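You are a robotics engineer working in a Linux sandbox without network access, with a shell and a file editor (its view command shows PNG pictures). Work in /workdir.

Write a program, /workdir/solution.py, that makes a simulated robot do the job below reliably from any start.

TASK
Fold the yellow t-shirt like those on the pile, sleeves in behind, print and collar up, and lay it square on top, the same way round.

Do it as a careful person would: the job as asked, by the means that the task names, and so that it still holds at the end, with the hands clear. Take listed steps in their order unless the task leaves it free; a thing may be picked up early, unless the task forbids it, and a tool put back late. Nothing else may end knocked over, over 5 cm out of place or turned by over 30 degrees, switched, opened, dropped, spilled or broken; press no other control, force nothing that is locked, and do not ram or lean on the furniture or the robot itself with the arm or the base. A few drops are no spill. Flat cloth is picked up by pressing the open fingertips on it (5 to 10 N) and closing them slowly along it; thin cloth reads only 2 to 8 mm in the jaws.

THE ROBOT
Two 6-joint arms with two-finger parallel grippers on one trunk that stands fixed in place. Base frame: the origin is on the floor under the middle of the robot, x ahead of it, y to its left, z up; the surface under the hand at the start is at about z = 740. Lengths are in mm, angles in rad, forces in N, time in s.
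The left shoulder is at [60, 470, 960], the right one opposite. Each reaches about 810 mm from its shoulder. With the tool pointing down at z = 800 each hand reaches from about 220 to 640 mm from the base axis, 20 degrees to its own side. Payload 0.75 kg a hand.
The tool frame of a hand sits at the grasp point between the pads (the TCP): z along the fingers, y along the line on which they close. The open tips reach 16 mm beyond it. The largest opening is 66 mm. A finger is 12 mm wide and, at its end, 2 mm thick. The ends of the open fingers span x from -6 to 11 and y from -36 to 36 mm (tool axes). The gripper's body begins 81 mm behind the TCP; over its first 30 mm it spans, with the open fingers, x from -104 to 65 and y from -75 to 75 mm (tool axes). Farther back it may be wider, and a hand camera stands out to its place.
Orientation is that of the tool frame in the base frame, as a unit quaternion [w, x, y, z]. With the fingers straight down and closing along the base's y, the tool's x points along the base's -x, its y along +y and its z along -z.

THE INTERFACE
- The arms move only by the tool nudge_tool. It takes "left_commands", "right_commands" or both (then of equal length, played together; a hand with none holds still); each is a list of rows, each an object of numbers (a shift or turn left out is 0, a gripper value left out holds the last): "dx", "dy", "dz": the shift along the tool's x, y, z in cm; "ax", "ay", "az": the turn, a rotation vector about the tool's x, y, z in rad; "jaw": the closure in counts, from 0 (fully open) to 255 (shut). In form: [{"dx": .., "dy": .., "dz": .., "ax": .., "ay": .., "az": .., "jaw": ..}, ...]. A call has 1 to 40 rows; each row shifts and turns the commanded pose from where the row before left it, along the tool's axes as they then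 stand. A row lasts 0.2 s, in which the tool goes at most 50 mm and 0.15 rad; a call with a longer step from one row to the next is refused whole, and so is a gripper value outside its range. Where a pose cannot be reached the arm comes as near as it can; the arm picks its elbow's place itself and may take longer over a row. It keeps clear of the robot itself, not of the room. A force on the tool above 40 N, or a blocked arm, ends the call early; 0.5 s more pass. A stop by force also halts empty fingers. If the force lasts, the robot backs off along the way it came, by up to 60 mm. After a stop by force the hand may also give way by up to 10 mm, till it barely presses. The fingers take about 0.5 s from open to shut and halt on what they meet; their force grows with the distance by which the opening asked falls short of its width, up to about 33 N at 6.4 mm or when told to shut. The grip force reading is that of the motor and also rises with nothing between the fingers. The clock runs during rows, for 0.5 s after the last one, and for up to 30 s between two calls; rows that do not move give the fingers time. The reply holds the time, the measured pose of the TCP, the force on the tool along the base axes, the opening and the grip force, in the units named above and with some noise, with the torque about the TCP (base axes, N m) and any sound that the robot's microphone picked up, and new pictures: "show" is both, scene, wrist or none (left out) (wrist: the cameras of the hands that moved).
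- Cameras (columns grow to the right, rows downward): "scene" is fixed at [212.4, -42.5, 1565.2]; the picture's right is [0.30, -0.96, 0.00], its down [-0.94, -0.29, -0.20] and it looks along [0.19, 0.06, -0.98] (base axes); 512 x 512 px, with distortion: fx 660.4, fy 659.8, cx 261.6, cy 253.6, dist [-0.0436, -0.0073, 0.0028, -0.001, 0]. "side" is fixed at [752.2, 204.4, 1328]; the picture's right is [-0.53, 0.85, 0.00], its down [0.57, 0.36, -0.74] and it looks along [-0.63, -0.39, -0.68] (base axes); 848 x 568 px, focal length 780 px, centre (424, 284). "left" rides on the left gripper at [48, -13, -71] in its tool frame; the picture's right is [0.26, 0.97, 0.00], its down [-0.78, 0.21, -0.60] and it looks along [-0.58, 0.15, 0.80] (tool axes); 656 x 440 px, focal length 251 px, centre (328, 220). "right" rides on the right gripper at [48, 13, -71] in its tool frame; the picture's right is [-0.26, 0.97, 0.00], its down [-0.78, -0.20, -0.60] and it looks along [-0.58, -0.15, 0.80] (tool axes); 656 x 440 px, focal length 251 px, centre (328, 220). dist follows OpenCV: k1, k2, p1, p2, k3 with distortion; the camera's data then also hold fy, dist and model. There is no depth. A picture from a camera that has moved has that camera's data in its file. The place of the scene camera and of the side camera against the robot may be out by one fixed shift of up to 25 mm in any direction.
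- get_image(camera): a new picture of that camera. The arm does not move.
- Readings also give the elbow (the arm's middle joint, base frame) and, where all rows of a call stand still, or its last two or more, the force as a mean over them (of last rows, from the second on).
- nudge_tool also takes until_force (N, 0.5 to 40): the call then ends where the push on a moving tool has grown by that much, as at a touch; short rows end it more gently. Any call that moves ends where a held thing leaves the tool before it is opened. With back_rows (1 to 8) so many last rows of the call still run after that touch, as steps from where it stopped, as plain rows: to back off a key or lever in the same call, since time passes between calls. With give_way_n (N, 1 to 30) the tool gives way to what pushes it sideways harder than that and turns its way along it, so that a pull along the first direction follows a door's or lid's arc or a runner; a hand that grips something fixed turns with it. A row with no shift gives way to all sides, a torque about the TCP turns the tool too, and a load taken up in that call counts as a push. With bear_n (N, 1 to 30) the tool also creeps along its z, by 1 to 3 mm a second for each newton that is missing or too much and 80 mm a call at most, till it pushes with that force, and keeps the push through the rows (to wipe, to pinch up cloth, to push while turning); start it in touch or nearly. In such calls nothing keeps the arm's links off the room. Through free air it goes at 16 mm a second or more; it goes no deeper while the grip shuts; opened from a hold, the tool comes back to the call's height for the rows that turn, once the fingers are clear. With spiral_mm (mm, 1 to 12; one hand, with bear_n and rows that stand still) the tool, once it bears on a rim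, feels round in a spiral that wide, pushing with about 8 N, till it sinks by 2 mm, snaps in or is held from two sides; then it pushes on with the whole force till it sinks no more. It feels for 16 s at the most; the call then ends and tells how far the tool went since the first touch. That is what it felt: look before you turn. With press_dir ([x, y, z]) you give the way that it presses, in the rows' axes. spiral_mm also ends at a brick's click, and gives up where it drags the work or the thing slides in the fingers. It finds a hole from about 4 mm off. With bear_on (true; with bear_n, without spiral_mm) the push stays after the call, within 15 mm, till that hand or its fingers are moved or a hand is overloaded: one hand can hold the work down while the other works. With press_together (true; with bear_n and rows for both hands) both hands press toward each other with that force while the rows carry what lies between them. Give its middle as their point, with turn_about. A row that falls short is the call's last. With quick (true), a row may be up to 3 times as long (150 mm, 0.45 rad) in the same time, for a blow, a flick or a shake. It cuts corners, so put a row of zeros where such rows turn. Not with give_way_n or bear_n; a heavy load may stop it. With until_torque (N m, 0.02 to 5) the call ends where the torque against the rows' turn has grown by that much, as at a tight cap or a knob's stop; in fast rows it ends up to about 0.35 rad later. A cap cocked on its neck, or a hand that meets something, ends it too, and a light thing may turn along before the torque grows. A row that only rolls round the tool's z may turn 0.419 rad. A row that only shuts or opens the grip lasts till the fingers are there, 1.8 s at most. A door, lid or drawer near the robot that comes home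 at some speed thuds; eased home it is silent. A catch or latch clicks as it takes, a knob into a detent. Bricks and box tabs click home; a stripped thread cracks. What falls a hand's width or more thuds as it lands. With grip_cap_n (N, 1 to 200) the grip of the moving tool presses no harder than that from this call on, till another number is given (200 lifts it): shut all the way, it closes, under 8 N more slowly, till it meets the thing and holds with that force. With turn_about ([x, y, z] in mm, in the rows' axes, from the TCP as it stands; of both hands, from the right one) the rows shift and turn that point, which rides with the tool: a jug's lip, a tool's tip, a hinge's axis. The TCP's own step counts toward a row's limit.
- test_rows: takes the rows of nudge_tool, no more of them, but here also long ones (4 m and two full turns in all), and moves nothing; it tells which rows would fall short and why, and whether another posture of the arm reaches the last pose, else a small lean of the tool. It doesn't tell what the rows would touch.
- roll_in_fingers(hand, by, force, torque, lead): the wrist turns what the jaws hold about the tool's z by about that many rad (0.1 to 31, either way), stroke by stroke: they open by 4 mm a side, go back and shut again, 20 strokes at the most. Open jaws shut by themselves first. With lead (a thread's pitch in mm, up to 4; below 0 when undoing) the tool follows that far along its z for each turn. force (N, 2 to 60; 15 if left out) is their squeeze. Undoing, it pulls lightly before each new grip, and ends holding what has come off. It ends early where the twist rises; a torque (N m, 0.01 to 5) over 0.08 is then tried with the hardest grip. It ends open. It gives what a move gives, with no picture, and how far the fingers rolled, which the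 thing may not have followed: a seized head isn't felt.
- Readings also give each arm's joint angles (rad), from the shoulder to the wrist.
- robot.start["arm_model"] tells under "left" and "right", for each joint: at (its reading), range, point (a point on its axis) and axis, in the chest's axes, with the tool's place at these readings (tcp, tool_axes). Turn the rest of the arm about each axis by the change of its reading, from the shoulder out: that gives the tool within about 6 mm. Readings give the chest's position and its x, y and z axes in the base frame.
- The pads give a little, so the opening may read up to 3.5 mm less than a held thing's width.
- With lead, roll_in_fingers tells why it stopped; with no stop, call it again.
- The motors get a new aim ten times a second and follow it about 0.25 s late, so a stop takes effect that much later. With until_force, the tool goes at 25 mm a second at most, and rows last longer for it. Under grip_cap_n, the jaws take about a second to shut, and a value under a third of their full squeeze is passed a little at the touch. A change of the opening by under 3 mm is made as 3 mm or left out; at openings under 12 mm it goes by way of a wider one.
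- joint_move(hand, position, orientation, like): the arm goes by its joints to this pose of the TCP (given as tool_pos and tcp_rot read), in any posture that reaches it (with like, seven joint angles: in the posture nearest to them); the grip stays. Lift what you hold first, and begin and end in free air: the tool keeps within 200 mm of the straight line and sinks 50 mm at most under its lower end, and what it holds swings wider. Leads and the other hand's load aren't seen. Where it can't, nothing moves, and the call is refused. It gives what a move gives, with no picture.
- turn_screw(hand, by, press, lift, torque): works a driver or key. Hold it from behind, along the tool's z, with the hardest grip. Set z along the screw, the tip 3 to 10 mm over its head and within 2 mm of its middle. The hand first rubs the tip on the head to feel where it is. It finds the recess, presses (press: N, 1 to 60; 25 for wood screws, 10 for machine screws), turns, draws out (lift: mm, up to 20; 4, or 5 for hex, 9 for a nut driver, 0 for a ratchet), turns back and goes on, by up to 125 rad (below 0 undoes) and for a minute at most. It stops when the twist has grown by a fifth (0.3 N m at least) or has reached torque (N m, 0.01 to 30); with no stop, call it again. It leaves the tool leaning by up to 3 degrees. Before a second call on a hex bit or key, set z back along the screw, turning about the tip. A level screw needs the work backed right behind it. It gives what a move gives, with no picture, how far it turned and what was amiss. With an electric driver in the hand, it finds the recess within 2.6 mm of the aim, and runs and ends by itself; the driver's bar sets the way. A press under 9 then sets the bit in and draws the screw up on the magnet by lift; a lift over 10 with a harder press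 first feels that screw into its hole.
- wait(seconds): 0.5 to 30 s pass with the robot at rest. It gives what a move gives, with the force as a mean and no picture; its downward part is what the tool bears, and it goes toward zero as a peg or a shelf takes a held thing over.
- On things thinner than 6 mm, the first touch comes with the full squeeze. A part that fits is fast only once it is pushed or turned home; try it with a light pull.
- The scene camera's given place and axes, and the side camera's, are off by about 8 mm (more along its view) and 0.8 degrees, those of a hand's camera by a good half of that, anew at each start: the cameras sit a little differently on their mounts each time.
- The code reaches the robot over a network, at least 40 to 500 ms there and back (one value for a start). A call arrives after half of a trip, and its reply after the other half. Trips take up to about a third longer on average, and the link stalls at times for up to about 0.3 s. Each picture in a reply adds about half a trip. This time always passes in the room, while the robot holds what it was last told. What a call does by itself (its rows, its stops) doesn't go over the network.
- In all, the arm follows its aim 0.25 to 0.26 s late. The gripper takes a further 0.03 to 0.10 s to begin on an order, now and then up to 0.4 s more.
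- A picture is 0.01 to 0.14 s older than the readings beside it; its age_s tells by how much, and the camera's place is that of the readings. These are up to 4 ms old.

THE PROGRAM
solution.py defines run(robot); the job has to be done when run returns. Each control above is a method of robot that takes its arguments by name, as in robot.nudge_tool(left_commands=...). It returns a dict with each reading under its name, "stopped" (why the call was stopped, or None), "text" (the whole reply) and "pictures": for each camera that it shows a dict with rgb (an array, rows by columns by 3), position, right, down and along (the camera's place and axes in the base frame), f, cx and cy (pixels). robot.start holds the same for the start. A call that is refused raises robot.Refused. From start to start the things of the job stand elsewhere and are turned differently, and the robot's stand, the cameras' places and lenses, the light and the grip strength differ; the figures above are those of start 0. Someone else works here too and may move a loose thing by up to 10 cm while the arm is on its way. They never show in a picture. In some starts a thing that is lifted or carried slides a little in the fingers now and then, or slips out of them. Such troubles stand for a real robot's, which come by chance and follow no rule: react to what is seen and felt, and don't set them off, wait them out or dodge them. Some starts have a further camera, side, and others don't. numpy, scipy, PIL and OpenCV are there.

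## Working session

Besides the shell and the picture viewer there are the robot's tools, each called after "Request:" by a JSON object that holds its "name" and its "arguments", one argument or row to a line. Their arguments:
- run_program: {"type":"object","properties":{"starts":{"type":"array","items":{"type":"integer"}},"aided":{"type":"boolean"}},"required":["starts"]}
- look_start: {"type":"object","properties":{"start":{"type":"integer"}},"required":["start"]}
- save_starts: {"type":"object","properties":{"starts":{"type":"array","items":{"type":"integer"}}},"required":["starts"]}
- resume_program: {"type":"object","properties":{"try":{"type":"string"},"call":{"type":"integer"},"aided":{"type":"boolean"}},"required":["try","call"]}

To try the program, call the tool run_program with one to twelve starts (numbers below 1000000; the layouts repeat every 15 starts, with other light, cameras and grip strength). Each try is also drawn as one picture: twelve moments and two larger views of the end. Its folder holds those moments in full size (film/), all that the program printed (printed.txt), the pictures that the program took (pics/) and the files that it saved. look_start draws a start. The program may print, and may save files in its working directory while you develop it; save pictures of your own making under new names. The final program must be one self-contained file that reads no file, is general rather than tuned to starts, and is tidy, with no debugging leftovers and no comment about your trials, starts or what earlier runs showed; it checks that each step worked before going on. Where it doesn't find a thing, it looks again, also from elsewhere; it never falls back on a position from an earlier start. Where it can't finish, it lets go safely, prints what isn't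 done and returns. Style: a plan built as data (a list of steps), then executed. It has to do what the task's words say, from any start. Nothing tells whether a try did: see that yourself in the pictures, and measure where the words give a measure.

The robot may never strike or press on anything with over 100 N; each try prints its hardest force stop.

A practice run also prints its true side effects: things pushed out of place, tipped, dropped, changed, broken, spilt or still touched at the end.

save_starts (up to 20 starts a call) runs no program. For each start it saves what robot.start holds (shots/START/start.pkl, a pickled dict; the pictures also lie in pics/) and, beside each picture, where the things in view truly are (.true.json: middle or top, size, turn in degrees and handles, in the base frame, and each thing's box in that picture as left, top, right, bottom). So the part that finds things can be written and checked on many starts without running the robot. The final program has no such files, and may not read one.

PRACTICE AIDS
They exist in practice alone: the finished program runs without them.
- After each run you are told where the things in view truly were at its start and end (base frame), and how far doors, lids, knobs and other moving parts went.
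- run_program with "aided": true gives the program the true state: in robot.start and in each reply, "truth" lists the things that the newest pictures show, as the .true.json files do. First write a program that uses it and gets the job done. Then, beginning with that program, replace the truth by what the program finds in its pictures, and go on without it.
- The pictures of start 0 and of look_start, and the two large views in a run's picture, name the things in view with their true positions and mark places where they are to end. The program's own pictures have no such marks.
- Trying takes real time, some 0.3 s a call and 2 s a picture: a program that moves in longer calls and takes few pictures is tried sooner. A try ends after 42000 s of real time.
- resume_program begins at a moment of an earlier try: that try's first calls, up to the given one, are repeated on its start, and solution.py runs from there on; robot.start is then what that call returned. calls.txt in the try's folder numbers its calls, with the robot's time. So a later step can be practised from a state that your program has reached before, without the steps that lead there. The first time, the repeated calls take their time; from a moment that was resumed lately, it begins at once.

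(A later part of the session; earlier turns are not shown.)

```bash
cd /workdir && cat src/c_body.py
```

```text
# ---------------------------------------------------------------- moving

# Places from which the left hand's camera looks at something: (x and y from it, z, yaw, tilt).
# Those of the right hand are their mirror images.
LOOK = [(-60, 250, 1040, -90, tilt) for tilt in (0, 17, 34)]
LOOK_ROUND = [(50, 170, 960, -150, 10), (-40, 130, 890, -160, 0), (-30, 130, 930, -60, 12),
              (-50, 130, 900, 40, 8), (-130, 140, 1000, 0, 6), (-130, 140, 1000, 0, 28)]
LOOK_AHEAD = [(-100, 0, 1060, 0, tilt) for tilt in (0, 17, 34)]
LOOK_HIGH = [(0, -120, 1060, 90, 5), (0, -120, 1060, 90, 22), (110, 0, 1020, -150, 10), (50, 60, 1040, -60, 4)]

REST = {hand: pose((330, 330 * SIDE[hand]), 1020, -45 * SIDE[hand]) for hand in HANDS}

# A pinch at an edge: the place on the edge, the way inward, how far outside it the outer finger
# stands, the opening, the dip of the outer finger, about the hand's yaw, its lean toward its
# shoulder, and how far it goes inward as it closes.
Grip = namedtuple("Grip", "edge inward outside opening dip facing lean scoop", defaults=(0, 0))

PRESSED = 7.0  # how far the aim lies under the surface while a hand bears on it


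class Stopped(Trouble):
    """The robot ended a move early."""


class Body:
    """Both arms and the cameras, worked in true poses."""

    def __init__(self, robot):
        self.robot = robot
        self.arms = {hand: Arm(hand, robot.start) for hand in HANDS}
        self.mounts = {name: np.zeros(6) for name in robot.start["pictures"]}

    def actual(self, hand):
        return self.arms[hand].actual()

    def aim(self, hand):
        return self.arms[hand].aim()

    def holds(self, hand):
        """Whether there is cloth between the shut fingers."""
        return self.arms[hand].opening > 1.0

    def rows(self, hand, path, openings):
        """The rows that take a hand's aim along the path, and the joints at their end."""
        arm = self.arms[hand]
        rows, joints = [], arm.command
        for hand_pose, opening in zip(path, openings):
            tcp, tool = arm.forward(joints)[:2]
            joints = arm.joints_for(hand_pose, joints)
            next_tcp, next_tool = arm.forward(joints)[:2]
            step = np.r_[tool.T @ (next_tcp - tcp) / 10, Rotation.from_matrix(tool.T @ next_tool).as_rotvec()]
            rows.append(dict(zip(("dx", "dy", "dz", "ax", "ay", "az"), step.round(6).tolist())))
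            if opening is not None:
                rows[-1]["jaw"] = int(round(255 * (1 - min(opening / OPEN, 1))))
        return rows, joints

    def play(self, paths, openings=None, **options):
        """One row for each pose of the hands' paths, which are equally long."""
        count = len(next(iter(paths.values())))
        openings = openings if isinstance(openings, list) else [openings] * count
        for first in range(0, count, 40):
            parts = {hand: self.rows(hand, path[first:first + 40], openings[first:]) for hand, path in paths.items()}
            try:
                reply = self.robot.nudge_tool(**{hand + "_commands": part[0] for hand, part in parts.items()},
                                              **options)
            except self.robot.Refused as refusal:
                raise Trouble(f"a move was refused ({refusal})") from None
            for arm in self.arms.values():
                arm.read(reply)
            for hand, (_, joints) in parts.items():
                arm = self.arms[hand]
                arm.command = arm.joints if reply["stopped"] else joints
                if "bear_n" in options and not reply["stopped"]:
                    arm.sink_aim(arm.actual()[2] - PRESSED)
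            if reply["stopped"]:
                raise Stopped(reply["stopped"])

    def move(self, ways, step=42, opening=None, **options):
        """Take the hands' aims together through their lists of poses, at most step a row."""
        paths = {hand: [self.aim(hand)] for hand in ways}
        for leg in zip(*ways.values()):
            spans = [goal - path[-1] for goal, path in zip(leg, paths.values())]
            rows = max(max(np.linalg.norm(span[:3]) / step, (abs(span[3]) + np.linalg.norm(span[4:])) / 7.5)
                       for span in spans)
            for goal, path in zip(leg, paths.values()):
                path.extend(np.linspace(path[-1], goal, int(rows) + 2)[1:])
        self.play({hand: path[1:] for hand, path in paths.items()}, opening, **options)

    def follow(self, ways, piece=6, step=42, **options):
        """Like move, but piece by piece, each time making up for how far the hands trail."""
        count = len(next(iter(ways.values())))
        cuts = sorted({0, *range(count - 1, 0, -piece), count})
        for first, last in zip(cuts, cuts[1:]):
            pieces = {}
            for hand, way in ways.items():
                lag = np.clip(self.aim(hand) - self.actual(hand), -25, 25)
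                pieces[hand] = [shifted(goal, lag[:2], lag[2]) for goal in way[first:last]]
                if "bear_n" in options:
                    for goal in pieces[hand]:
                        goal[2] = self.aim(hand)[2]
            self.move(pieces, step, **options)

    def shift(self, hands, step=20, opening=None, **change):
        self.move({hand: [shifted(self.aim(hand), **change)] for hand in hands}, step, opening)

    def hold(self, hands, openings, **options):
        """Stand still for as many rows as there are openings."""
        self.play({hand: [self.aim(hand)] * len(openings) for hand in hands}, openings, **options)

    def settle(self, goals, opening=None):
        """Bring the hands truly to their goals. The joints stick, so each comes from the same
        side every time, and what is left over is then made up for."""
        wanted = {hand: self.arms[hand].joints_for(goal, self.arms[hand].joints) for hand, goal in goals.items()}
        commands = dict(wanted)
        for _ in range(4):
            ways = {}
            for hand, command in commands.items():
                arm = self.arms[hand]
                rising = np.sign(arm.joints_for(shifted(goals[hand], z=10), wanted[hand]) - wanted[hand] + 1e-4)
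                ways[hand] = [arm.pose_at(command + np.radians(back) * rising) for back in (1.3, 1.3, 0, 0)]
            self.move(ways, opening=opening)
            commands = {hand: command + wanted[hand] - self.arms[hand].joints for hand, command in commands.items()
                        if np.abs(goals[hand] - self.actual(hand)).max() > 1.8}
            if not commands:
                return

    def travel(self, goals, opening=OPEN, clear=850):
        """Go to the goals through free air, no lower than clear on the way."""
        for _ in range(2):
            ways = {}
            for hand, goal in goals.items():
                arm, here = self.arms[hand], self.aim(hand)
                ways[hand] = [arm.eased(shifted(end, z=max(clear - end[2], 0))) for end in (here, goal)] + [goal] * 2
            self.move(ways, opening=opening)
            astray = [hand for hand in goals if np.linalg.norm((goals[hand] - self.actual(hand))[:3]) > 20]
            if not astray:
                return
            for hand in astray:
                self.arms[hand].command = self.arms[hand].joints
        raise Trouble(f"the {astray[0]} hand does not get to its place")

    def view(self, name):
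        picture = self.robot.get_image(camera=name)["pictures"][name]
        return View(name, picture, self.arms, self.mounts[name])

    def look(self, centre, places=LOOK, hands=HANDS):
        """Views of a place from the hands' cameras; with both hands, from the fixed ones too."""
        views = []
        for dx, dy, z, yaw, tilt in places:
            goals = {}
            for hand in hands:
                arm, side = self.arms[hand], SIDE[hand]
                xy = np.maximum(centre + np.array([dx, side * dy]), (270, -np.inf))
                goals[hand] = arm.eased(pose(xy, z, arm.yaw_near(xy, side * yaw, 360), tilt * unit(side * yaw)))
            self.travel(goals)
            fixed = [name for name in self.mounts if name not in HANDS and hands == HANDS and not views]
            views += [self.view(name) for name in list(hands) + fixed]
        return views

    def press(self, goals, opening, force):
        """From above the goals, which lie on a surface: come down on them and bear on it."""
        self.settle({hand: shifted(goal, z=14) for hand, goal in goals.items()}, opening)
        self.shift(goals, z=-11, step=6)
        for _ in range(4):
            self.hold(goals, [opening] * 3, bear_n=force)
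            if all(self.arms[hand].push > force for hand in goals):
                return
        raise Trouble("the fingers do not come to rest on the cloth")

    def sliding_paths(self, stations, pivot, spots, top):
        """The paths of hands that stay on their spots of a garment as it goes through the stations."""
        frames = [stations[0]]
        for station in stations[1:]:
            start = frames[-1]
            change = np.r_[station.world(pivot) - start.world(pivot), wrap(station.yaw - start.yaw)]
            rows = int(max(np.linalg.norm(change[:2]) / 18, abs(change[2]) / 4.5)) + 1
            frames += [start.moved(pivot, change * (k + 1) / rows) for k in range(rows)]
        between, halfway, paths = np.mean(list(spots.values()), 0), frames[len(frames) // 2], {}
        for hand, spot in spots.items():
            arm = self.arms[hand]
            yaw = arm.outward(halfway.world(spot)) - (frames[0].yaw + frames[-1].yaw) / 2
            taut = [between + (spot - between) * (1 + 0.005 * min(k, 3)) for k in range(len(frames))]
            paths[hand] = arm.eased_path([pose(f.world(uv), top, yaw + f.yaw) for f, uv in zip(frames, taut)])
        return paths

    def slide(self, paths):
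        """From above the paths' starts: press on the cloth and take it along them."""
        self.press({hand: path[0] for hand, path in paths.items()}, 10, 4)
        self.follow({hand: path[1:] + path[-1:] for hand, path in paths.items()}, piece=5, bear_n=4)
        self.shift(paths, z=55, step=15)

    def grip_pose(self, hand, grip, z):
        arm = self.arms[hand]
        xy = grip.edge + unit(grip.inward) * (grip.opening / 2 - grip.outside)
        yaw = grip.facing + wrap(grip.inward + 90 - grip.facing, 180)
        tilt = grip.dip * unit(grip.inward) + grip.lean * unit(yaw)
        return arm.eased(pose(xy, z, yaw, tilt), (yaw, yaw + 180))

    def pinch(self, grips, top):
        """From above the grips: press the open fingertips on the cloth and close them slowly."""
        opening = max(grip.opening for grip in grips.values())
        self.press({hand: self.grip_pose(hand, grip, top) for hand, grip in grips.items()}, opening, 6)
        for _ in range(3):
            left = max(self.arms[hand].opening for hand in grips)
            openings = list(np.arange(left - 6, 9, -6)) + [0, 0]
            paths = {hand: [shifted(self.aim(hand), unit(grip.inward) * grip.scoop * (left - gap) / opening)
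                            for gap in openings] for hand, grip in grips.items()}
            try:
                return self.play(paths, openings, bear_n=6)
            except Stopped:
                continue
        raise Trouble("the fingers do not close on the cloth")

    def carry(self, paths, early=0, **options):
        """Take what the hands hold along the paths. Where one of two loses it in the early rows,
        the other lays it back as it was; later, it carries on alone."""
        starts = {hand: shifted(self.actual(hand), z=6) for hand in paths}
        done, lead = 0, next(iter(paths))
        for _ in range(3):
            try:
                self.follow({hand: path[done:] for hand, path in paths.items()}, **options)
                if any(map(self.holds, paths)):
                    return
            except Stopped:
                done += int(np.linalg.norm((paths[lead][done:] - self.actual(lead))[:, :3], axis=1).argmin())
            holding = [hand for hand in paths if self.holds(hand)]
            if holding and len(holding) < len(paths) and done < early:
                self.follow({hand: [shifted(row, z=0 if hand in holding else 30)
                                    for row in path[done::-1] + [starts[hand]] * 2] for hand, path in paths.items()})
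                self.let_go({hand: np.zeros(2) for hand in holding})
            if not all(map(self.holds, paths)) and (done < early or not holding):
                raise Trouble("the cloth slipped out of the fingers")
        raise Trouble("the hands keep being stopped")

    def let_go(self, sweeps):
        """Open a little, stroke the held edge flat by each hand's sweep, and draw the fingers out."""
        opening = max(self.arms[hand].opening for hand in sweeps)
        stroke = [(0.15, 0), (0.3, 0), (0.65, 1), (1, 3)] if np.any(list(sweeps.values())) else [(0, 0)] * 2
        paths = {hand: [shifted(self.aim(hand), share * sweep, rise) for share, rise in stroke]
                 for hand, sweep in sweeps.items()}
        self.play(paths, [opening + 9] + [opening + 17] * (len(stroke) - 1))
        away = {hand: 25 * (UP - axes_of(self.aim(hand))[:, 2]) for hand in sweeps}
        self.move({hand: [self.arms[hand].eased(shifted(self.aim(hand), way[:2], way[2]))]
                   for hand, way in away.items()}, step=13)

    def free(self):
        """Whatever the hands are at: bring held cloth down, let go of it and rise."""
        for hand, arm in self.arms.items():
            if self.holds(hand) and arm.opening < 15:
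                self.shift([hand], z=min(860 - self.aim(hand)[2], 0))
            self.hold([hand], [max(arm.opening, 25)] * 2)
            self.move({hand: [arm.eased(shifted(self.aim(hand), z=max(900 - self.aim(hand)[2], 0)))]}, step=15)
```

```bash
cd /workdir && cat src/d_job.py
```

```text
# ---------------------------------------------------------------- folding

FOLD_LINE = 92.0  # the sides are folded in this far from the shirt's middle line
NEAR, FAR = 1, -1  # the shirt's sides, while it lies with its collar to the robot's left
ONE_SIDE_IN = np.minimum(SHIRT, (np.inf, FOLD_LINE + 6))
# What each hand folds of a side: from and to which u, and up to which v it counts as folded in.
PARTS = {"left": (250, 400, FOLD_LINE + 40), "right": (15, 45, FOLD_LINE + 25)}
# How each hand folds its part: how far short of the mirrored place it ends, how high, and its twist.
Swing = namedtuple("Swing", "short rise twist")
SWINGS = {NEAR: {"left": Swing(63, 6, -65), "right": Swing(13, 6, 0)},
          FAR: {"left": Swing(51, 16, 65), "right": Swing(18, 6, 0)}}
NEAT = 25.0  # by so much the folded shirt's size and edges may differ from the pile's


def arc(start, across, span, rise, twist):
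    """The path of an edge that is folded over by span in the direction across."""
    path = []
    for share in np.arange(1, 19) / 18:
        cos, sin = np.cos(np.pi * share), np.sin(np.pi * share)
        height = 0.425 * span * (0.6 * sin + 0.4 * (1 - abs(cos))) + share * rise
        tilt = -share * (start[4:] + 30 * unit(across + twist / 2))
        path.append(start + pose(unit(across) * span * (1 - cos) / 2, height, twist * (1 - cos) / 2, tilt))
    return path + path[-1:]


def hem_course(end):
    """How the hem goes to the collar, as (distance along the strip, height). It first draws the
    strip nearer, so that the collar is within reach."""
    back = [(0, 20), (0, 45), (-5, 70), (-20, 95), (-40, 118), (-55, 132), (-67, 140)]
    over = [(-45, 150), (-15, 157), (15, 162), (45, 165)]
    down = [(70 + (end - 70) * np.sin(angle), 22 + 143 * np.cos(angle) * (0.75 + 0.25 * np.cos(angle)))
            for angle in np.linspace(0, np.pi / 2, 11)]
    return back + over + down + down[-1:]


def lifting_course(height):
    """How the folded shirt is peeled off the table by its fold: (along it, across, height, turn, dip)."""
    return [(0, 0, 10, 0, 10), (3, 0, 30, 0, 8), (10, -3, 60, 3, 5), (18, -10, 100, 10, 0),
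            (22, -25, 140, 22, 0), (22, -55, 180, 35, 0), (20, -100, 225, 48, 0), (15, -170, height, 65, 0)]


def laying_course(hanging, room):
    """How a hanging shirt is laid on the pile, as (distance short of its place, height). Its end
    is drawn in over the pile's edge; a last push from beyond its place spreads it flat."""
    beyond = min(20, room)
    slope = np.linspace((hanging + 19, hanging - 18), (10 - beyond, 20), 13)
    return [(hanging + 25, hanging + 25), (hanging + 25, hanging + 5), *slope,
            (5 - beyond, 17), (-beyond, 15), (-beyond / 2, 14), (0, 14), (4, 13), (4, 13)]


class Job:
    """What is known of the shirt and the pile, and what the plan's steps do with them."""

    def __init__(self, robot):
        self.body = Body(robot)
        self.frame = None     # where the shirt lies
        self.outline = SHIRT  # its shape
        self.box = None       # its measures, once both sides are in
        self.map = None       # how it looks, as long as nothing has touched it
        self.pile = None

    # ---- looking

    def middle(self):
        return self.frame.world(middle_of(self.outline))

    def mapped(self, views):
        found = Map(views, self.middle(), 410)
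        if self.pile:
            found.known &= found.xy[..., 1] > self.pile.box.middle()[1] + 145
            found.cloth &= found.known
        return found

    def search(self, outline):
        return self.map.search(outline, self.frame.yaw + np.arange(-32, 33, 4))

    def seen_flat(self, outline):
        """Take the shirt's place from the map, if it shows the shirt's unfolded part."""
        unfolded = outline[:, 1].max() - 65
        frame, agreeing = self.map.fit(SHIRT, self.search(outline), MIDDLE, lambda uv: uv[:, 1] < unfolded)
        if agreeing > 0.6:
            self.frame = frame
        return agreeing > 0.6

    def seen_folded(self, size):
        """Take the shirt's place and shape from the map, if it shows it folded to about this size."""
        box = self.map.box(size, self.search(size.polygon()))
        if not box or abs(box.length - size.length) > 35 or abs(box.width - size.width) > 35:
            return False
        self.frame, self.outline, self.box = box.frame, box.polygon(), box
        return True

    def seen_as_it_was(self):
        return self.seen_folded(self.box) if self.box else self.seen_flat(self.outline)

    def observe(self, *shapes):
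        """Which of the tests for a shape is the first to find the shirt. Looks from more places if need be."""
        views = []
        for places in (LOOK, LOOK_ROUND):
            if self.map is None or views:
                views += self.body.look(self.middle(), places)
                self.map = self.mapped(views)
            for number, seen in enumerate(shapes):
                if seen():
                    return number
        raise Trouble("the shirt is not to be seen lying in a shape that can be worked on")

    def lying_out(self, frame, side):
        """The outermost point of each hand's part of a side, where that is not folded in."""
        u, v = (frame.local(self.map.edge()) * (1, side)).T
        points = {}
        for hand, (low, high, limit) in PARTS.items():
            out = np.flatnonzero((u > low) & (u < high) & (v > limit) & (v < 320))
            if len(out) > 8:
                k = out[v[out].argmax()]
                points[hand] = frame.world((u[k], side * v[k]))
        return points

    def approach(self, goals, **options):
        """Go above the cloth and make sure that it has not been moved meanwhile. Gives the views."""
        self.body.travel(goals, **options)
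        views = {name: self.body.view(name) for name in [*goals, "scene"]}
        before, self.map = self.map, None
        if before and before.differs(views.values()):
            if before.differs(self.body.look(self.middle())):
                raise Trouble("the shirt has been moved")
            self.body.travel(goals, **options)
        return views

    def survey_pile(self, places):
        """The pile, looked for at one place after the other, or None."""
        for place in places:
            views = self.body.look(np.array(place), LOOK_AHEAD, ["right"])
            patch = Map(views, place, 300, TABLE + 60).print_patch()
            pile = patch and pile_in(views + self.body.look(patch.middle, LOOK_HIGH, ["right"]), patch.middle)
            if pile:
                return pile
        return None

    # ---- handling

    def aimed(self, grip, view, top, at_corner):
        """The grip, put right by how the cloth's edge lies in a close view. Away from a corner the
        view tells nothing about the place along the edge."""
        spot, inward = self.frame.local(grip.edge), unit(grip.inward)
        close, agreeing = Map([view], grip.edge, 170, top, step=1.0).fit(
            self.outline, self.frame, spot, lambda uv: np.linalg.norm(uv - spot, axis=1) < (100 if at_corner else 60))
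        if agreeing < 0.75:
            return grip
        if at_corner:
            return grip._replace(edge=close.world(spot), inward=grip.inward + close.yaw - self.frame.yaw)
        return grip._replace(edge=grip.edge + inward * ((close.world(spot) - grip.edge) @ inward))

    def grab(self, grips, top, at_corner=True):
        """Pinch the cloth at the grips; a hand that misses it tries again farther in."""
        body = self.body
        for _ in range(3):
            views = self.approach({hand: body.grip_pose(hand, grip, 815) for hand, grip in grips.items()}, clear=815)
            body.pinch({hand: self.aimed(grip, views[hand], top, at_corner) for hand, grip in grips.items()}, top)
            grips = {hand: grip._replace(outside=grip.outside - 4)
                     for hand, grip in grips.items() if not body.holds(hand)}
            if not grips:
                return
            body.hold(grips, [30])
            body.shift(grips, z=50)
        raise Trouble("the fingers do not get hold of the cloth")

    # ---- the steps, each followed by its check

    def find_shirt(self):
        """Find the flat shirt, and learn from its outline where the hands and cameras truly are."""
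        body = self.body
        for place in [(440, 40), (480, 200), (480, -120)]:
            views = body.look(np.array(place))
            frame = Map(views, place, 460, step=4).search(SHIRT, range(-180, 180, 4))
            views += body.look(frame.world(MIDDLE), LOOK_ROUND)
            frame, agreeing = calibrate(views, body.arms, body.mounts, frame)
            if agreeing > 0.85:
                self.frame = frame
                return

    def shirt_is_found(self):
        return self.frame is not None

    def make_room(self):
        self.body.travel({"left": REST["left"]})

    def pile_is_found(self):
        known = [self.pile.patch.middle] if self.pile else []
        found = self.survey_pile(known + [(400, -400), (420, -600), (560, -300)])
        self.pile = found or self.pile
        return found is not None

    def goal_of(self, place):
        """The frame that a place stands for, kept clear of the pile."""
        (x, y), yaw = place.middle, place.yaw
        half_span = np.abs(Frame.placing(middle_of(self.outline), (0, 0), yaw).world(self.outline)[:, 1]).max()
        return Frame.placing(middle_of(self.outline), (x, max(y, self.pile.box.middle()[1] + half_span + 187)), yaw)

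    def slide_to(self, place):
        """Press on the shirt with both hands and slide it to the place, unless it is there."""
        if self.is_at(place):
            return
        frame, goal, pivot = self.frame, self.goal_of(place), np.array(place.pivot)
        spots = {hand: np.array(spot, float) for hand, spot in place.spots.items()}
        for spot in spots.values():
            towards = unit(heading(middle_of(self.outline) - spot))
            spot += towards * np.clip(BEAM_FACE + 30 - frame.world(spot)[0], 0, 100) * 1.2
        stations = [frame, goal]
        if self.outline is SHIRT and 30 < abs(wrap(goal.yaw - frame.yaw)) < 150:
            # Pulled along the line through the hands, before and after the turn, the cloth stays flat.
            line = unit(heading(spots["left"] - spots["right"]))
            legs = np.linalg.solve(np.c_[line @ frame.axes, line @ goal.axes], goal.world(pivot) - frame.world(pivot))
            turning = goal.world(pivot - np.clip(legs[1], -60, 0) * line)
            stations[1:1] = [Frame.placing(pivot, turning, frame.yaw), Frame.placing(pivot, turning, goal.yaw)]
        paths = self.body.sliding_paths(stations, pivot, spots, place.top)
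        self.approach({hand: shifted(path[0], z=45) for hand, path in paths.items()})
        self.body.slide(paths)
        self.frame = goal

    def is_at(self, place):
        self.observe(self.seen_as_it_was)
        goal = self.goal_of(place)
        off = np.linalg.norm(goal.world(middle_of(self.outline)) - self.middle())
        return off < 30 and abs(wrap(goal.yaw - self.frame.yaw)) < 8

    def fold_side(self, side):
        """The left hand takes the cuff and the right hand the hem's corner, and both fold them in."""
        frame, mirror, across = self.frame, np.array([1, side]), self.frame.yaw - 90 * side
        usual = {"left": Grip(frame.world((0.2 * CUFF_LOW + 0.8 * CUFF_HIGH) * mirror),
                              frame.yaw + side * (heading(CUFF_HIGH - CUFF_LOW) - 90), 10, 28, 5, -90),
                 "right": Grip(frame.world((HEM_CORNER + (19, 0)) * mirror), across, 9, 28, 5, 90)}
        edge, grips, swings = self.map.edge(), {}, {}
        for hand, outermost in self.lying_out(frame, side).items():
            grips[hand], swings[hand] = usual[hand], SWINGS[side][hand]
            if np.linalg.norm(edge - usual[hand].edge, axis=1).min() > 25:
                grips[hand] = usual[hand]._replace(edge=outermost, inward=across)
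                swings[hand] = swings[hand]._replace(short=14, twist=0)
        if not grips:
            return
        self.grab(grips, CLOTH)
        paths = {}
        for hand, (short, rise, twist) in swings.items():
            span = 2 * (side * frame.local(grips[hand].edge)[1] - FOLD_LINE) - short
            paths[hand] = self.body.arms[hand].eased_path(arc(self.body.actual(hand), across, span, rise, twist))
        self.body.carry(paths, early=11)
        self.body.let_go({hand: np.zeros(2) for hand in paths})

    def side_is_in(self, side):
        if side == NEAR:
            self.observe(lambda: self.seen_flat(ONE_SIDE_IN))
            self.outline = SHIRT if self.lying_out(self.frame, side) else ONE_SIDE_IN
            return self.outline is ONE_SIDE_IN
        return self.observe(self.seen_as_strip, self.seen_as_it_was) == 0

    def seen_as_strip(self):
        frame = self.search(STRIP.polygon())
        return not self.lying_out(frame, FAR) and not self.lying_out(frame, NEAR) and self.seen_folded(STRIP)

    def fold_in_half(self):
        """Both hands take the hem and lay it on the collar."""
        body, strip = self.body, self.box
        half = max((strip.width - strip.flare) / 2 - 20, 66)
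        self.grab({hand: Grip(strip.frame.world((0, SIDE[hand] * half)), strip.frame.yaw, 10, 32, 8, -90 * SIDE[hand], 24)
                   for hand in HANDS}, CLOTH + 1.5)
        along, left = strip.frame.axes
        slack = 2 * half + 4 - (body.actual("left") - body.actual("right"))[:2] @ left
        paths = {}
        for hand in HANDS:
            start = body.actual(hand)
            paths[hand] = body.arms[hand].eased_path([
                shifted(start, distance * along + min(k / 3, 1) * SIDE[hand] * slack / 2 * left, height,
                        -8 * min(k / 3, 1) * along) for k, (distance, height) in enumerate(hem_course(strip.length - 195))])
        body.carry({hand: path[:7] for hand, path in paths.items()}, early=3, piece=7)
        body.carry({hand: path[7:] for hand, path in paths.items()})
        body.let_go({hand: 16 * along for hand in HANDS})

    def is_in_half(self):
        return self.observe(lambda: self.seen_folded(PACKET), self.seen_as_it_was) == 0

    def pile_below(self, hover):
        """The pile, shifted if its print, seen past the hanging shirt, is not where it was."""
        box, top, patch = self.pile
        for offset in [(0, -35), (60, -35), (0, 40)]:
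            self.body.carry({"right": [self.body.arms["right"].eased(shifted(hover, offset, 10))] * 2}, step=18)
            seen = Map([self.body.view("right")], patch.middle, 170, top).print_patch()
            if seen and seen.area > 0.75 * patch.area:
                shift = seen.middle - patch.middle
                if np.linalg.norm(shift) > 25:
                    return Pile(box._replace(frame=Frame(box.frame.origin + shift, box.frame.yaw)), top, seen)
                break
        return self.pile

    def lay_on_pile(self):
        """The right hand lifts the shirt by its fold, turns it round and lays it down print up."""
        body, arm = self.body, self.body.arms["right"]
        self.observe(self.seen_as_it_was)
        self.make_room()
        packet = self.box
        fold = Grip(packet.frame.origin, packet.frame.yaw, 6, OPEN, 10, -90, scoop=24)
        self.grab({"right": fold}, CLOTH + 6.5, at_corner=False)
        start = body.actual("right")
        bite = packet.frame.local(start)[0]
        hanging, held = packet.length - bite, Frame(start, packet.frame.yaw)
        yaw = start[3] + 180 + wrap(self.pile.box.frame.yaw - packet.frame.yaw)

        def eased(hand_pose):
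            return arm.eased(hand_pose, (hand_pose[3] + 90, hand_pose[3] - 90))

        def laying_path():
            box, top, _ = self.pile
            place = (box.length - packet.length) / 2 + bite
            room = np.linalg.norm(box.frame.world((place, 0)) - arm.shoulder[:2]) - NEAREST
            return [eased(pose(box.frame.world((place + distance - min(room, 0), 0)), top + 4 + height, yaw))
                    for distance, height in laying_course(hanging, max(room, 0))], max(room, 0)

        lift = [eased(pose(held.world((u, v)), start[2] + height, start[3] + turned, dip * unit(held.yaw + turned)))
                for u, v, height, turned, dip in lifting_course(self.pile.top + hanging + 29 - start[2])]
        body.carry({"right": lift[:4]}, step=18)
        body.carry({"right": lift[4:]}, step=20)
        hover = laying_path()[0][0]
        body.carry({"right": [pose((430, min(hover[1], -260)), hover[2], (lift[-1][3] + yaw) / 2)]}, step=18)
        self.pile = self.pile_below(hover)
        path, room = laying_path()
        body.carry({"right": path[:1] * 2}, step=18)
        body.carry({"right": path[1:]}, piece=4, step=25)
        body.let_go({"right": -min(35, room) * unit(self.pile.box.frame.yaw)})

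    def is_on_pile(self):
        """Whether the pile has grown by a shirt with its print up; says how square that lies."""
        old = self.pile
        new = self.survey_pile([old.patch.middle])
        if not new or new.top < old.top + 9:
            self.observe(self.seen_as_it_was)
            return False
        corners = old.box.frame.local(new.box.frame.world(new.box.polygon()))
        wanted = old.box.polygon()
        off = np.abs(np.r_[corners.min(0) - wanted.min(0), corners.max(0) - wanted.max(0)]).max()
        if off > NEAT or np.linalg.norm(new.patch.middle - old.patch.middle) > 2 * NEAT:
            raise Trouble(f"the shirt lies on the pile, but not square: an edge is {off:.0f} mm off")
        print(f"The shirt lies on the pile, print up, with no edge more than {off:.0f} mm off.")
        return True


# ---------------------------------------------------------------- the plan

# Where the shirt's middle is slid to and how it is turned there, the spots on it that the hands
# press on, the point that it turns about, and the height of its top.
Place = namedtuple("Place", "middle yaw spots pivot top")
SIDE_ON = Place((510, 100), 90, {"right": (30, -100), "left": (355, 155)}, (210, -45), CLOTH)
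NEARER = Place((326, 150), 90, {"right": (50, 60), "left": (400, 55)}, MIDDLE, CLOTH + 3.5)
HEM_FIRST = Place((508, 9), 1, {"right": (40, -50), "left": (365, 65)}, MIDDLE, CLOTH + 5.5)

# Where a step's check fails, the plan is taken up again so many steps back.
Step = namedtuple("Step", "what act check args back", defaults=((), 0))
PLAN = [
    Step("find the shirt", Job.find_shirt, Job.shirt_is_found),
    Step("find the pile", Job.make_room, Job.pile_is_found),
    Step("turn the shirt side-on", Job.slide_to, Job.is_at, (SIDE_ON,)),
    Step("fold the near side and sleeve in", Job.fold_side, Job.side_is_in, (NEAR,), back=1),
    Step("draw the shirt nearer", Job.slide_to, Job.is_at, (NEARER,)),
    Step("fold the far side and sleeve in", Job.fold_side, Job.side_is_in, (FAR,), back=1),
    Step("turn the hem to the robot", Job.slide_to, Job.is_at, (HEM_FIRST,)),
    Step("fold the hem up to the collar", Job.fold_in_half, Job.is_in_half, back=1),
    Step("look at the pile again", Job.make_room, Job.pile_is_found),
    Step("lay the shirt on the pile", Job.lay_on_pile, Job.is_on_pile, back=1),
]
GOES = 4  # how often a step's check may fail


def attempt(job, step):
    """One go at a step. Its check looks at what has come of it, even if it broke off."""
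    try:
        step.act(job, *step.args)
    except Trouble as trouble:
        print(f"Broke off the step '{step.what}': {trouble}.")
        job.map = None
        job.body.free()
    return step.check(job, *step.args)


def run(robot):
    job, index, failures = Job(robot), 0, Counter()
    try:
        while index < len(PLAN):
            if attempt(job, PLAN[index]):
                index += 1
                continue
            failures[index] += 1
            if failures[index] == GOES:
                raise Trouble(f"{GOES} goes did not do it")
            index -= PLAN[index].back
    except Trouble as trouble:
        print(f"Gave up: {trouble}. Not done: " + "; ".join(step.what for step in PLAN[index:]) + ".")
    try:
        job.body.free()
        job.body.travel(REST)
    except Trouble as trouble:
        print(f"The hands are not back at rest: {trouble}.")
```

```bash
cd /workdir && cat dev/harness.py dev/over.py dev/sheet.py dev/row.py; ls runs/016_start4 runs/016_start4/film | head -80
```

```text
# ======== dev harness
import pickle, time, traceback
np.set_printoptions(precision=1,suppress=True,linewidth=220)
LOG=open('log.txt','w')
def log(*a): print(*a,file=LOG,flush=True)
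LAYOUT={(450,47):0,(427,-38):1,(441,-34):2,(462,154):3,(470,106):4,(414,-38):5,(427,-68):6,(436,70):7,(439,106):8,(429,23):9,(447,139):10,(459,93):11,(437,91):12,(431,71):13,(462,153):14}
def layout(robot):
    c=np.array(robot.start['truth'][0]['centre'][:2]); return LAYOUT[min(LAYOUT,key=lambda k:np.linalg.norm(c-k))]
class Spy:
    def __init__(s,robot): s.r=robot; s.start=robot.start; s.Refused=robot.Refused; s.calls=0; s.truth=robot.start.get('truth'); s.last=robot.start; s.n=0
    def __getattr__(s,k):
        def f(**kw):
            s.calls+=1; r=getattr(s.r,k)(**kw)
            if r.get('truth'): s.truth=r['truth']
            if k!='get_image': s.last=r
            return r
        return f
_play=Body.play
def play(self,paths,openings=None,**o):
    who=[f.name for f in traceback.extract_stack()[-5:-1] if f.name not in('<dictcomp>','run')]
    try: _play(self,paths,openings,**o)
    except Trouble as e: log('   !!',e); print('!!',who[-3:],str(e)[:90]); raise
    finally:
        l=self.robot.last
        if 'travel' not in who or max(np.abs(self.actual(h)-self.aim(h))[:3].max() for h in paths)>14 and who[-1]=='hold':
            log(f"#{self.robot.calls} t={l['time_s']:.0f} w={time.time()%10000:.0f}",'>'.join(who[-3:]),' | '.join(f"{h[0]} {self.actual(h)} e{(self.actual(h)-self.aim(h))[:3]} Fz{l[h+'_wrist_force'][2]} o{l[h+'_opening']}" for h in paths))
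Body.play=play
def save(b,tag,rgb):
    b.robot.n+=1; cv2.imwrite(f's{b.robot.n:02d}_{tag}.jpg',rgb[:,:,::-1],[1,92])
def snap(b,tag,*cams):
    for c in cams:
        if c in b.mounts: save(b,tag+'_'+c,b.view(c).rgb)
def mosaic(views,centre,r,z=CLOTH,step=1.0):
    t=np.arange(r,-r,-step); Y,X=np.meshgrid(centre[1]+t,centre[0]+t); P=np.dstack([X,Y,np.full_like(X,z)]); best=np.zeros(X.shape); out=np.zeros(X.shape+(3,),np.uint8)
    for v in views:
        px=v.pixels(P).astype(np.float32); ok=cv2.remap((1-v.hidden).astype(np.float32),px,None,1)>.99; d=v.placed()[0]-P
        w=ok*(d[...,2]/np.linalg.norm(d,axis=-1))*(2 if v.name=='scene' else 1); k=w>best; out[k]=cv2.remap(v.rgb,px,None,1)[k]; best=np.maximum(best,w)
    return out
def show(b,tag,views,centre,r=330,polys=(),z=CLOTH,m=None):
    im=mosaic(views,centre,r,z); f=lambda xy:np.round(np.c_[centre[1]+r-xy[:,1],centre[0]+r-xy[:,0]]).astype(np.int32)
    for p in polys: cv2.polylines(im,[f(np.array(p))],True,(0,255,255),1)
    if m is not None:
        for x,y in f(m.edge())[::2]: cv2.circle(im,(int(x),int(y)),0,(255,0,0),-1)
    save(b,tag,im)
def dump(b,tag,views,**extra):
    vs=[]
    for v in views:
        d=dict(v.__dict__); d['rgb']=cv2.imencode('.jpg',v.rgb,[1,95])[1]; d['hidden']=cv2.imencode('.png',v.hidden)[1]; d['arm']=None; del d['yellow'],d['purple']; vs.append(d)
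    pickle.dump(dict(views=vs,arms={h:dict(a.__dict__) for h,a in b.arms.items()},mounts=b.mounts,calls=b.robot.calls,truth=b.robot.truth,**extra),open(tag+'.pkl','wb'))
def tlog(b,tag,F=None):
    t=[t for t in b.robot.truth or [] if t['name']=='yellow t-shirt']
    if t:
        t=t[0]; P=np.array(t['own_corners']+[t['neck']]) if 'own_corners' in t else None
        log('TRUTH',tag,'calls',b.robot.calls,{k:v for k,v in t.items() if k not in('name','own_corners','corners','neck')},None if P is None else (np.c_[F.local(P),P[:,2]] if F else P).round().tolist())
def pano(b,tag,pile,top,h=300):
    R='right'; arm=b.arms[R]; c=pile.middle(); vs=[]
    for t in (-18,-2,14,30):
        p=pose((0,0),0,90,t*unit(90)); p[:3]=np.r_[c,top+h]-axes_of(p)@np.array([48,13,-71-TIP]); b.travel({R:arm.eased(p)}); vs.append(b.view(R))
    show(b,tag,vs,c,180,[pile.frame.world(pile.polygon())],z=top+12); return vs
# ======== overlay: logs and pictures round the real job
_attempt=attempt; TAGS=dict(zip([s.what for s in PLAN],'cal pile turned foldA slid foldB back half pile2 end'.split())); V={}
def attempt(job,step):
    tag=TAGS[step.what]; job.tag=tag; b=job.body; log('STEP',tag)
    try: ok=_attempt(job,step)
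    finally:
        if tag=='end' and getattr(job,'laid',0):
            pile,top=job.pile.box,job.pile.top; views=pano(b,'end',pile,top); dump(b,'end',views+job.pviews,box=(pile.frame.origin,pile.frame.yaw,*pile[1:]),top=top); tlog(b,'end',pile.frame); ptruth(b)
            b.travel({'right':b.arms['right'].eased(pose(pile.middle()+(30,235),top+60,-90,12*unit(-90)))},clear=900); save(b,'low',b.view('right').rgb[::-1,::-1]); snap(b,'last','side')
    log('CHECK',tag,ok,job.frame and (job.middle().round(1),round(job.frame.yaw,1)),job.box and np.array(job.box[1:]))
    if tag.startswith('pile'): log('pile',job.pile.box.middle(),round(job.pile.box.frame.yaw,1),np.array(job.pile.box[1:]),job.pile.top,job.pile.patch); ptruth(b)
    elif tag not in('cal','end'):
        show(b,tag,job.views,job.middle(),330 if not job.box else 260,[job.frame.world(job.outline)],m=job.map); tlog(b,tag,job.frame)
        if not ok or tag=='half': dump(b,tag+('' if ok else '_bad'),job.views,frame=(job.frame.origin,job.frame.yaw))
    return ok
def ptruth(b): log('PILETRUTH',[(t['centre'],t.get('yaw')) for t in b.robot.truth or [] if t['name'].startswith('folded')])
def wrapm(cls,name,before=None,after=None):
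    f=getattr(cls,name)
    def g(self,*a,**k):
        if before: before(self,*a,**k)
        r=f(self,*a,**k)
        if after: after(self,r,*a,**k)
        return r
    setattr(cls,name,g)
wrapm(Job,'mapped',lambda j,views:setattr(j,'views',views))
wrapm(Job,'aimed',None,lambda j,r,g,*a:log(j.tag,'local',r.edge-g.edge,round(r.inward-g.inward,1)))
wrapm(Map,'differs',None,lambda m,r,v:r and (log('DIFFERS',len(v)),print('differs',len(v))))
wrapm(Map,'fit',None,lambda m,r,*a:m.step>1 and log('  fit',round(r[1],2)))
wrapm(Map,'box',None,lambda m,r,*a:log('  box',r and np.array(r[1:])))
wrapm(Map,'print_patch',None,lambda m,r:log('  patch',r))
wrapm(Job,'lying_out',None,lambda j,r,f,s:log('  out',s,{h:f.local(p) for h,p in r.items()}))
JOB=[]
def _letgo(b,sw):
    j=JOB[0]
    if j.tag=='end': snap(b,'F2','right','side'); tlog(b,'F2',j.pile.box.frame); j.laid=1
wrapm(Body,'let_go',_letgo)
wrapm(Job,'pile_below',lambda j,h:snap(j.body,'Fup','side'))
_pile_in=pile_in
def pile_in(views,near):
    JOB[0].pviews=views; r=_pile_in(views,near); log('  pile_in',r and (r.box.middle(),round(r.box.frame.yaw,1),r.top)); return r
wrapm(Job,'__init__',None,lambda j,r,robot:JOB.append(j))
_run=run
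def run(robot):
    k=layout(robot); V.update(VARIANTS.get(k,{})); log(k,V); setup(V); _run(Spy(robot))
_follow=Body.follow
def follow(b,ways,*a,**k):
    s=V.get('slip')
    if s and s[0]==JOB[0].tag and 'bear_n' not in k and s[1] in ways:
        del V['slip']; _follow(b,{h:w[:s[2]] for h,w in ways.items()},*a,**k); b.hold([s[1]],[25,25,25,0,0,0]); log('INJECTED'); raise Stopped('injected')
    _follow(b,ways,*a,**k)
Body.follow=follow
"""sheet.py run 'tag:crop,...' starts -> rows=tags, cols=starts"""
import sys,glob,cv2,numpy as np
def get(run,s,tag,w,crop=None):
    f=sorted(glob.glob(f'/workdir/runs/{run}_start{s}/s*_{tag}.jpg'))
    im=cv2.imread(f[-1]) if f else None
    if im is None: return None
    if crop: H,W=im.shape[:2]; im=im[int(crop[1]*H):int(crop[3]*H),int(crop[0]*W):int(crop[2]*W)]
    im=cv2.resize(im,(w,int(w*im.shape[0]/im.shape[1])),interpolation=cv2.INTER_AREA); cv2.putText(im,f'{s}:{tag}',(3,13),0,.45,(255,255,255),1); return im
CROP={'foldA':(.1,.05,.9,.75),'foldB':(.03,.25,.97,.75),'back':(.25,.03,.75,.97),'half':(.24,.22,.76,.78),'turned':(.1,.05,.9,.95),'end':(.08,.08,.92,.92),'end2':(.08,.08,.92,.92)}
run,tags,n,w=sys.argv[1],sys.argv[2].split(','),int(sys.argv[3]),int(sys.argv[4]); starts=sys.argv[5:] or sorted((d.split('start')[-1] for d in glob.glob(f'/workdir/runs/{run}_start*')),key=int)
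rows=[]
for tag in tags:
    crop=CROP.get(tag)
    if ':' in tag: tag,*crop=tag.split(':'); crop=list(map(float,crop))
    ims=[get(run,s,tag,w,crop) for s in starts]; ok=[i for i in ims if i is not None]; h=max(i.shape[0] for i in ok)
    ims=[np.zeros((h,w,3),np.uint8) if i is None else np.pad(i,((0,h-i.shape[0]),(0,0),(0,0))) for i in ims]
    while len(ims)%n: ims.append(ims[0]*0)
    rows+=[np.hstack(ims[k:k+n]) for k in range(0,len(ims),n)]
cv2.imwrite('/workdir/tmp/m.png',np.vstack(rows))
"""row.py ncols width file... -> tmp/m.png"""
import sys,glob,cv2,numpy as np
n,w=int(sys.argv[1]),int(sys.argv[2]); ims=[]
for pat in sys.argv[3:]:
    pat,*crop=pat.split(':')
    for f in sorted(glob.glob('/workdir/runs/'+pat)):
        im=cv2.imread(f)
        if crop: c=list(map(float,crop)); H,W=im.shape[:2]; im=im[int(c[1]*H):int(c[3]*H),int(c[0]*W):int(c[2]*W)]
        im=cv2.resize(im,(w,int(w*im.shape[0]/im.shape[1])),interpolation=cv2.INTER_AREA); cv2.putText(im,f.split('runs/')[1][:-4],(3,13),0,.45,(255,255,255),1); ims.append(im)
while len(ims)%n: ims.append(ims[0][:1]*0)
rows=[]
for k in range(0,len(ims),n):
    h=max(i.shape[0] for i in ims[k:k+n]); rows.append(np.hstack([np.pad(i,((0,h-i.shape[0]),(0,0),(0,0))) for i in ims[k:k+n]]))
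cv2.imwrite('/workdir/tmp/m.png',np.vstack(rows))
runs/016_start4:
calls.txt
end.pkl
film
film.png
half.pkl
log.txt
pics
printed.txt
s01_turned.jpg
s02_foldA.jpg
s03_slid.jpg
s04_foldB.jpg
s05_back.jpg
s06_half.jpg
s07_Fup_side.jpg
s08_F2_right.jpg
s09_F2_side.jpg
s10_end.jpg
s11_low.jpg
s12_last_side.jpg
solution.py

runs/016_start4/film:
00_0s.png
01_31s.png
02_59s.png
03_93s.png
04_121s.png
05_163s.png
06_193s.png
07_241s.png
08_282s.png
09_366s.png
10_423s.png
11_486s.png
```

```bash
cd /workdir && python3 dev/sheet.py 016 end 4 400; ls tmp | head
```

```text
U.npy
all_left.png
all_right.png
all_scene.png
all_side.png
f
fake
m.png
m1.png
m2.png
```

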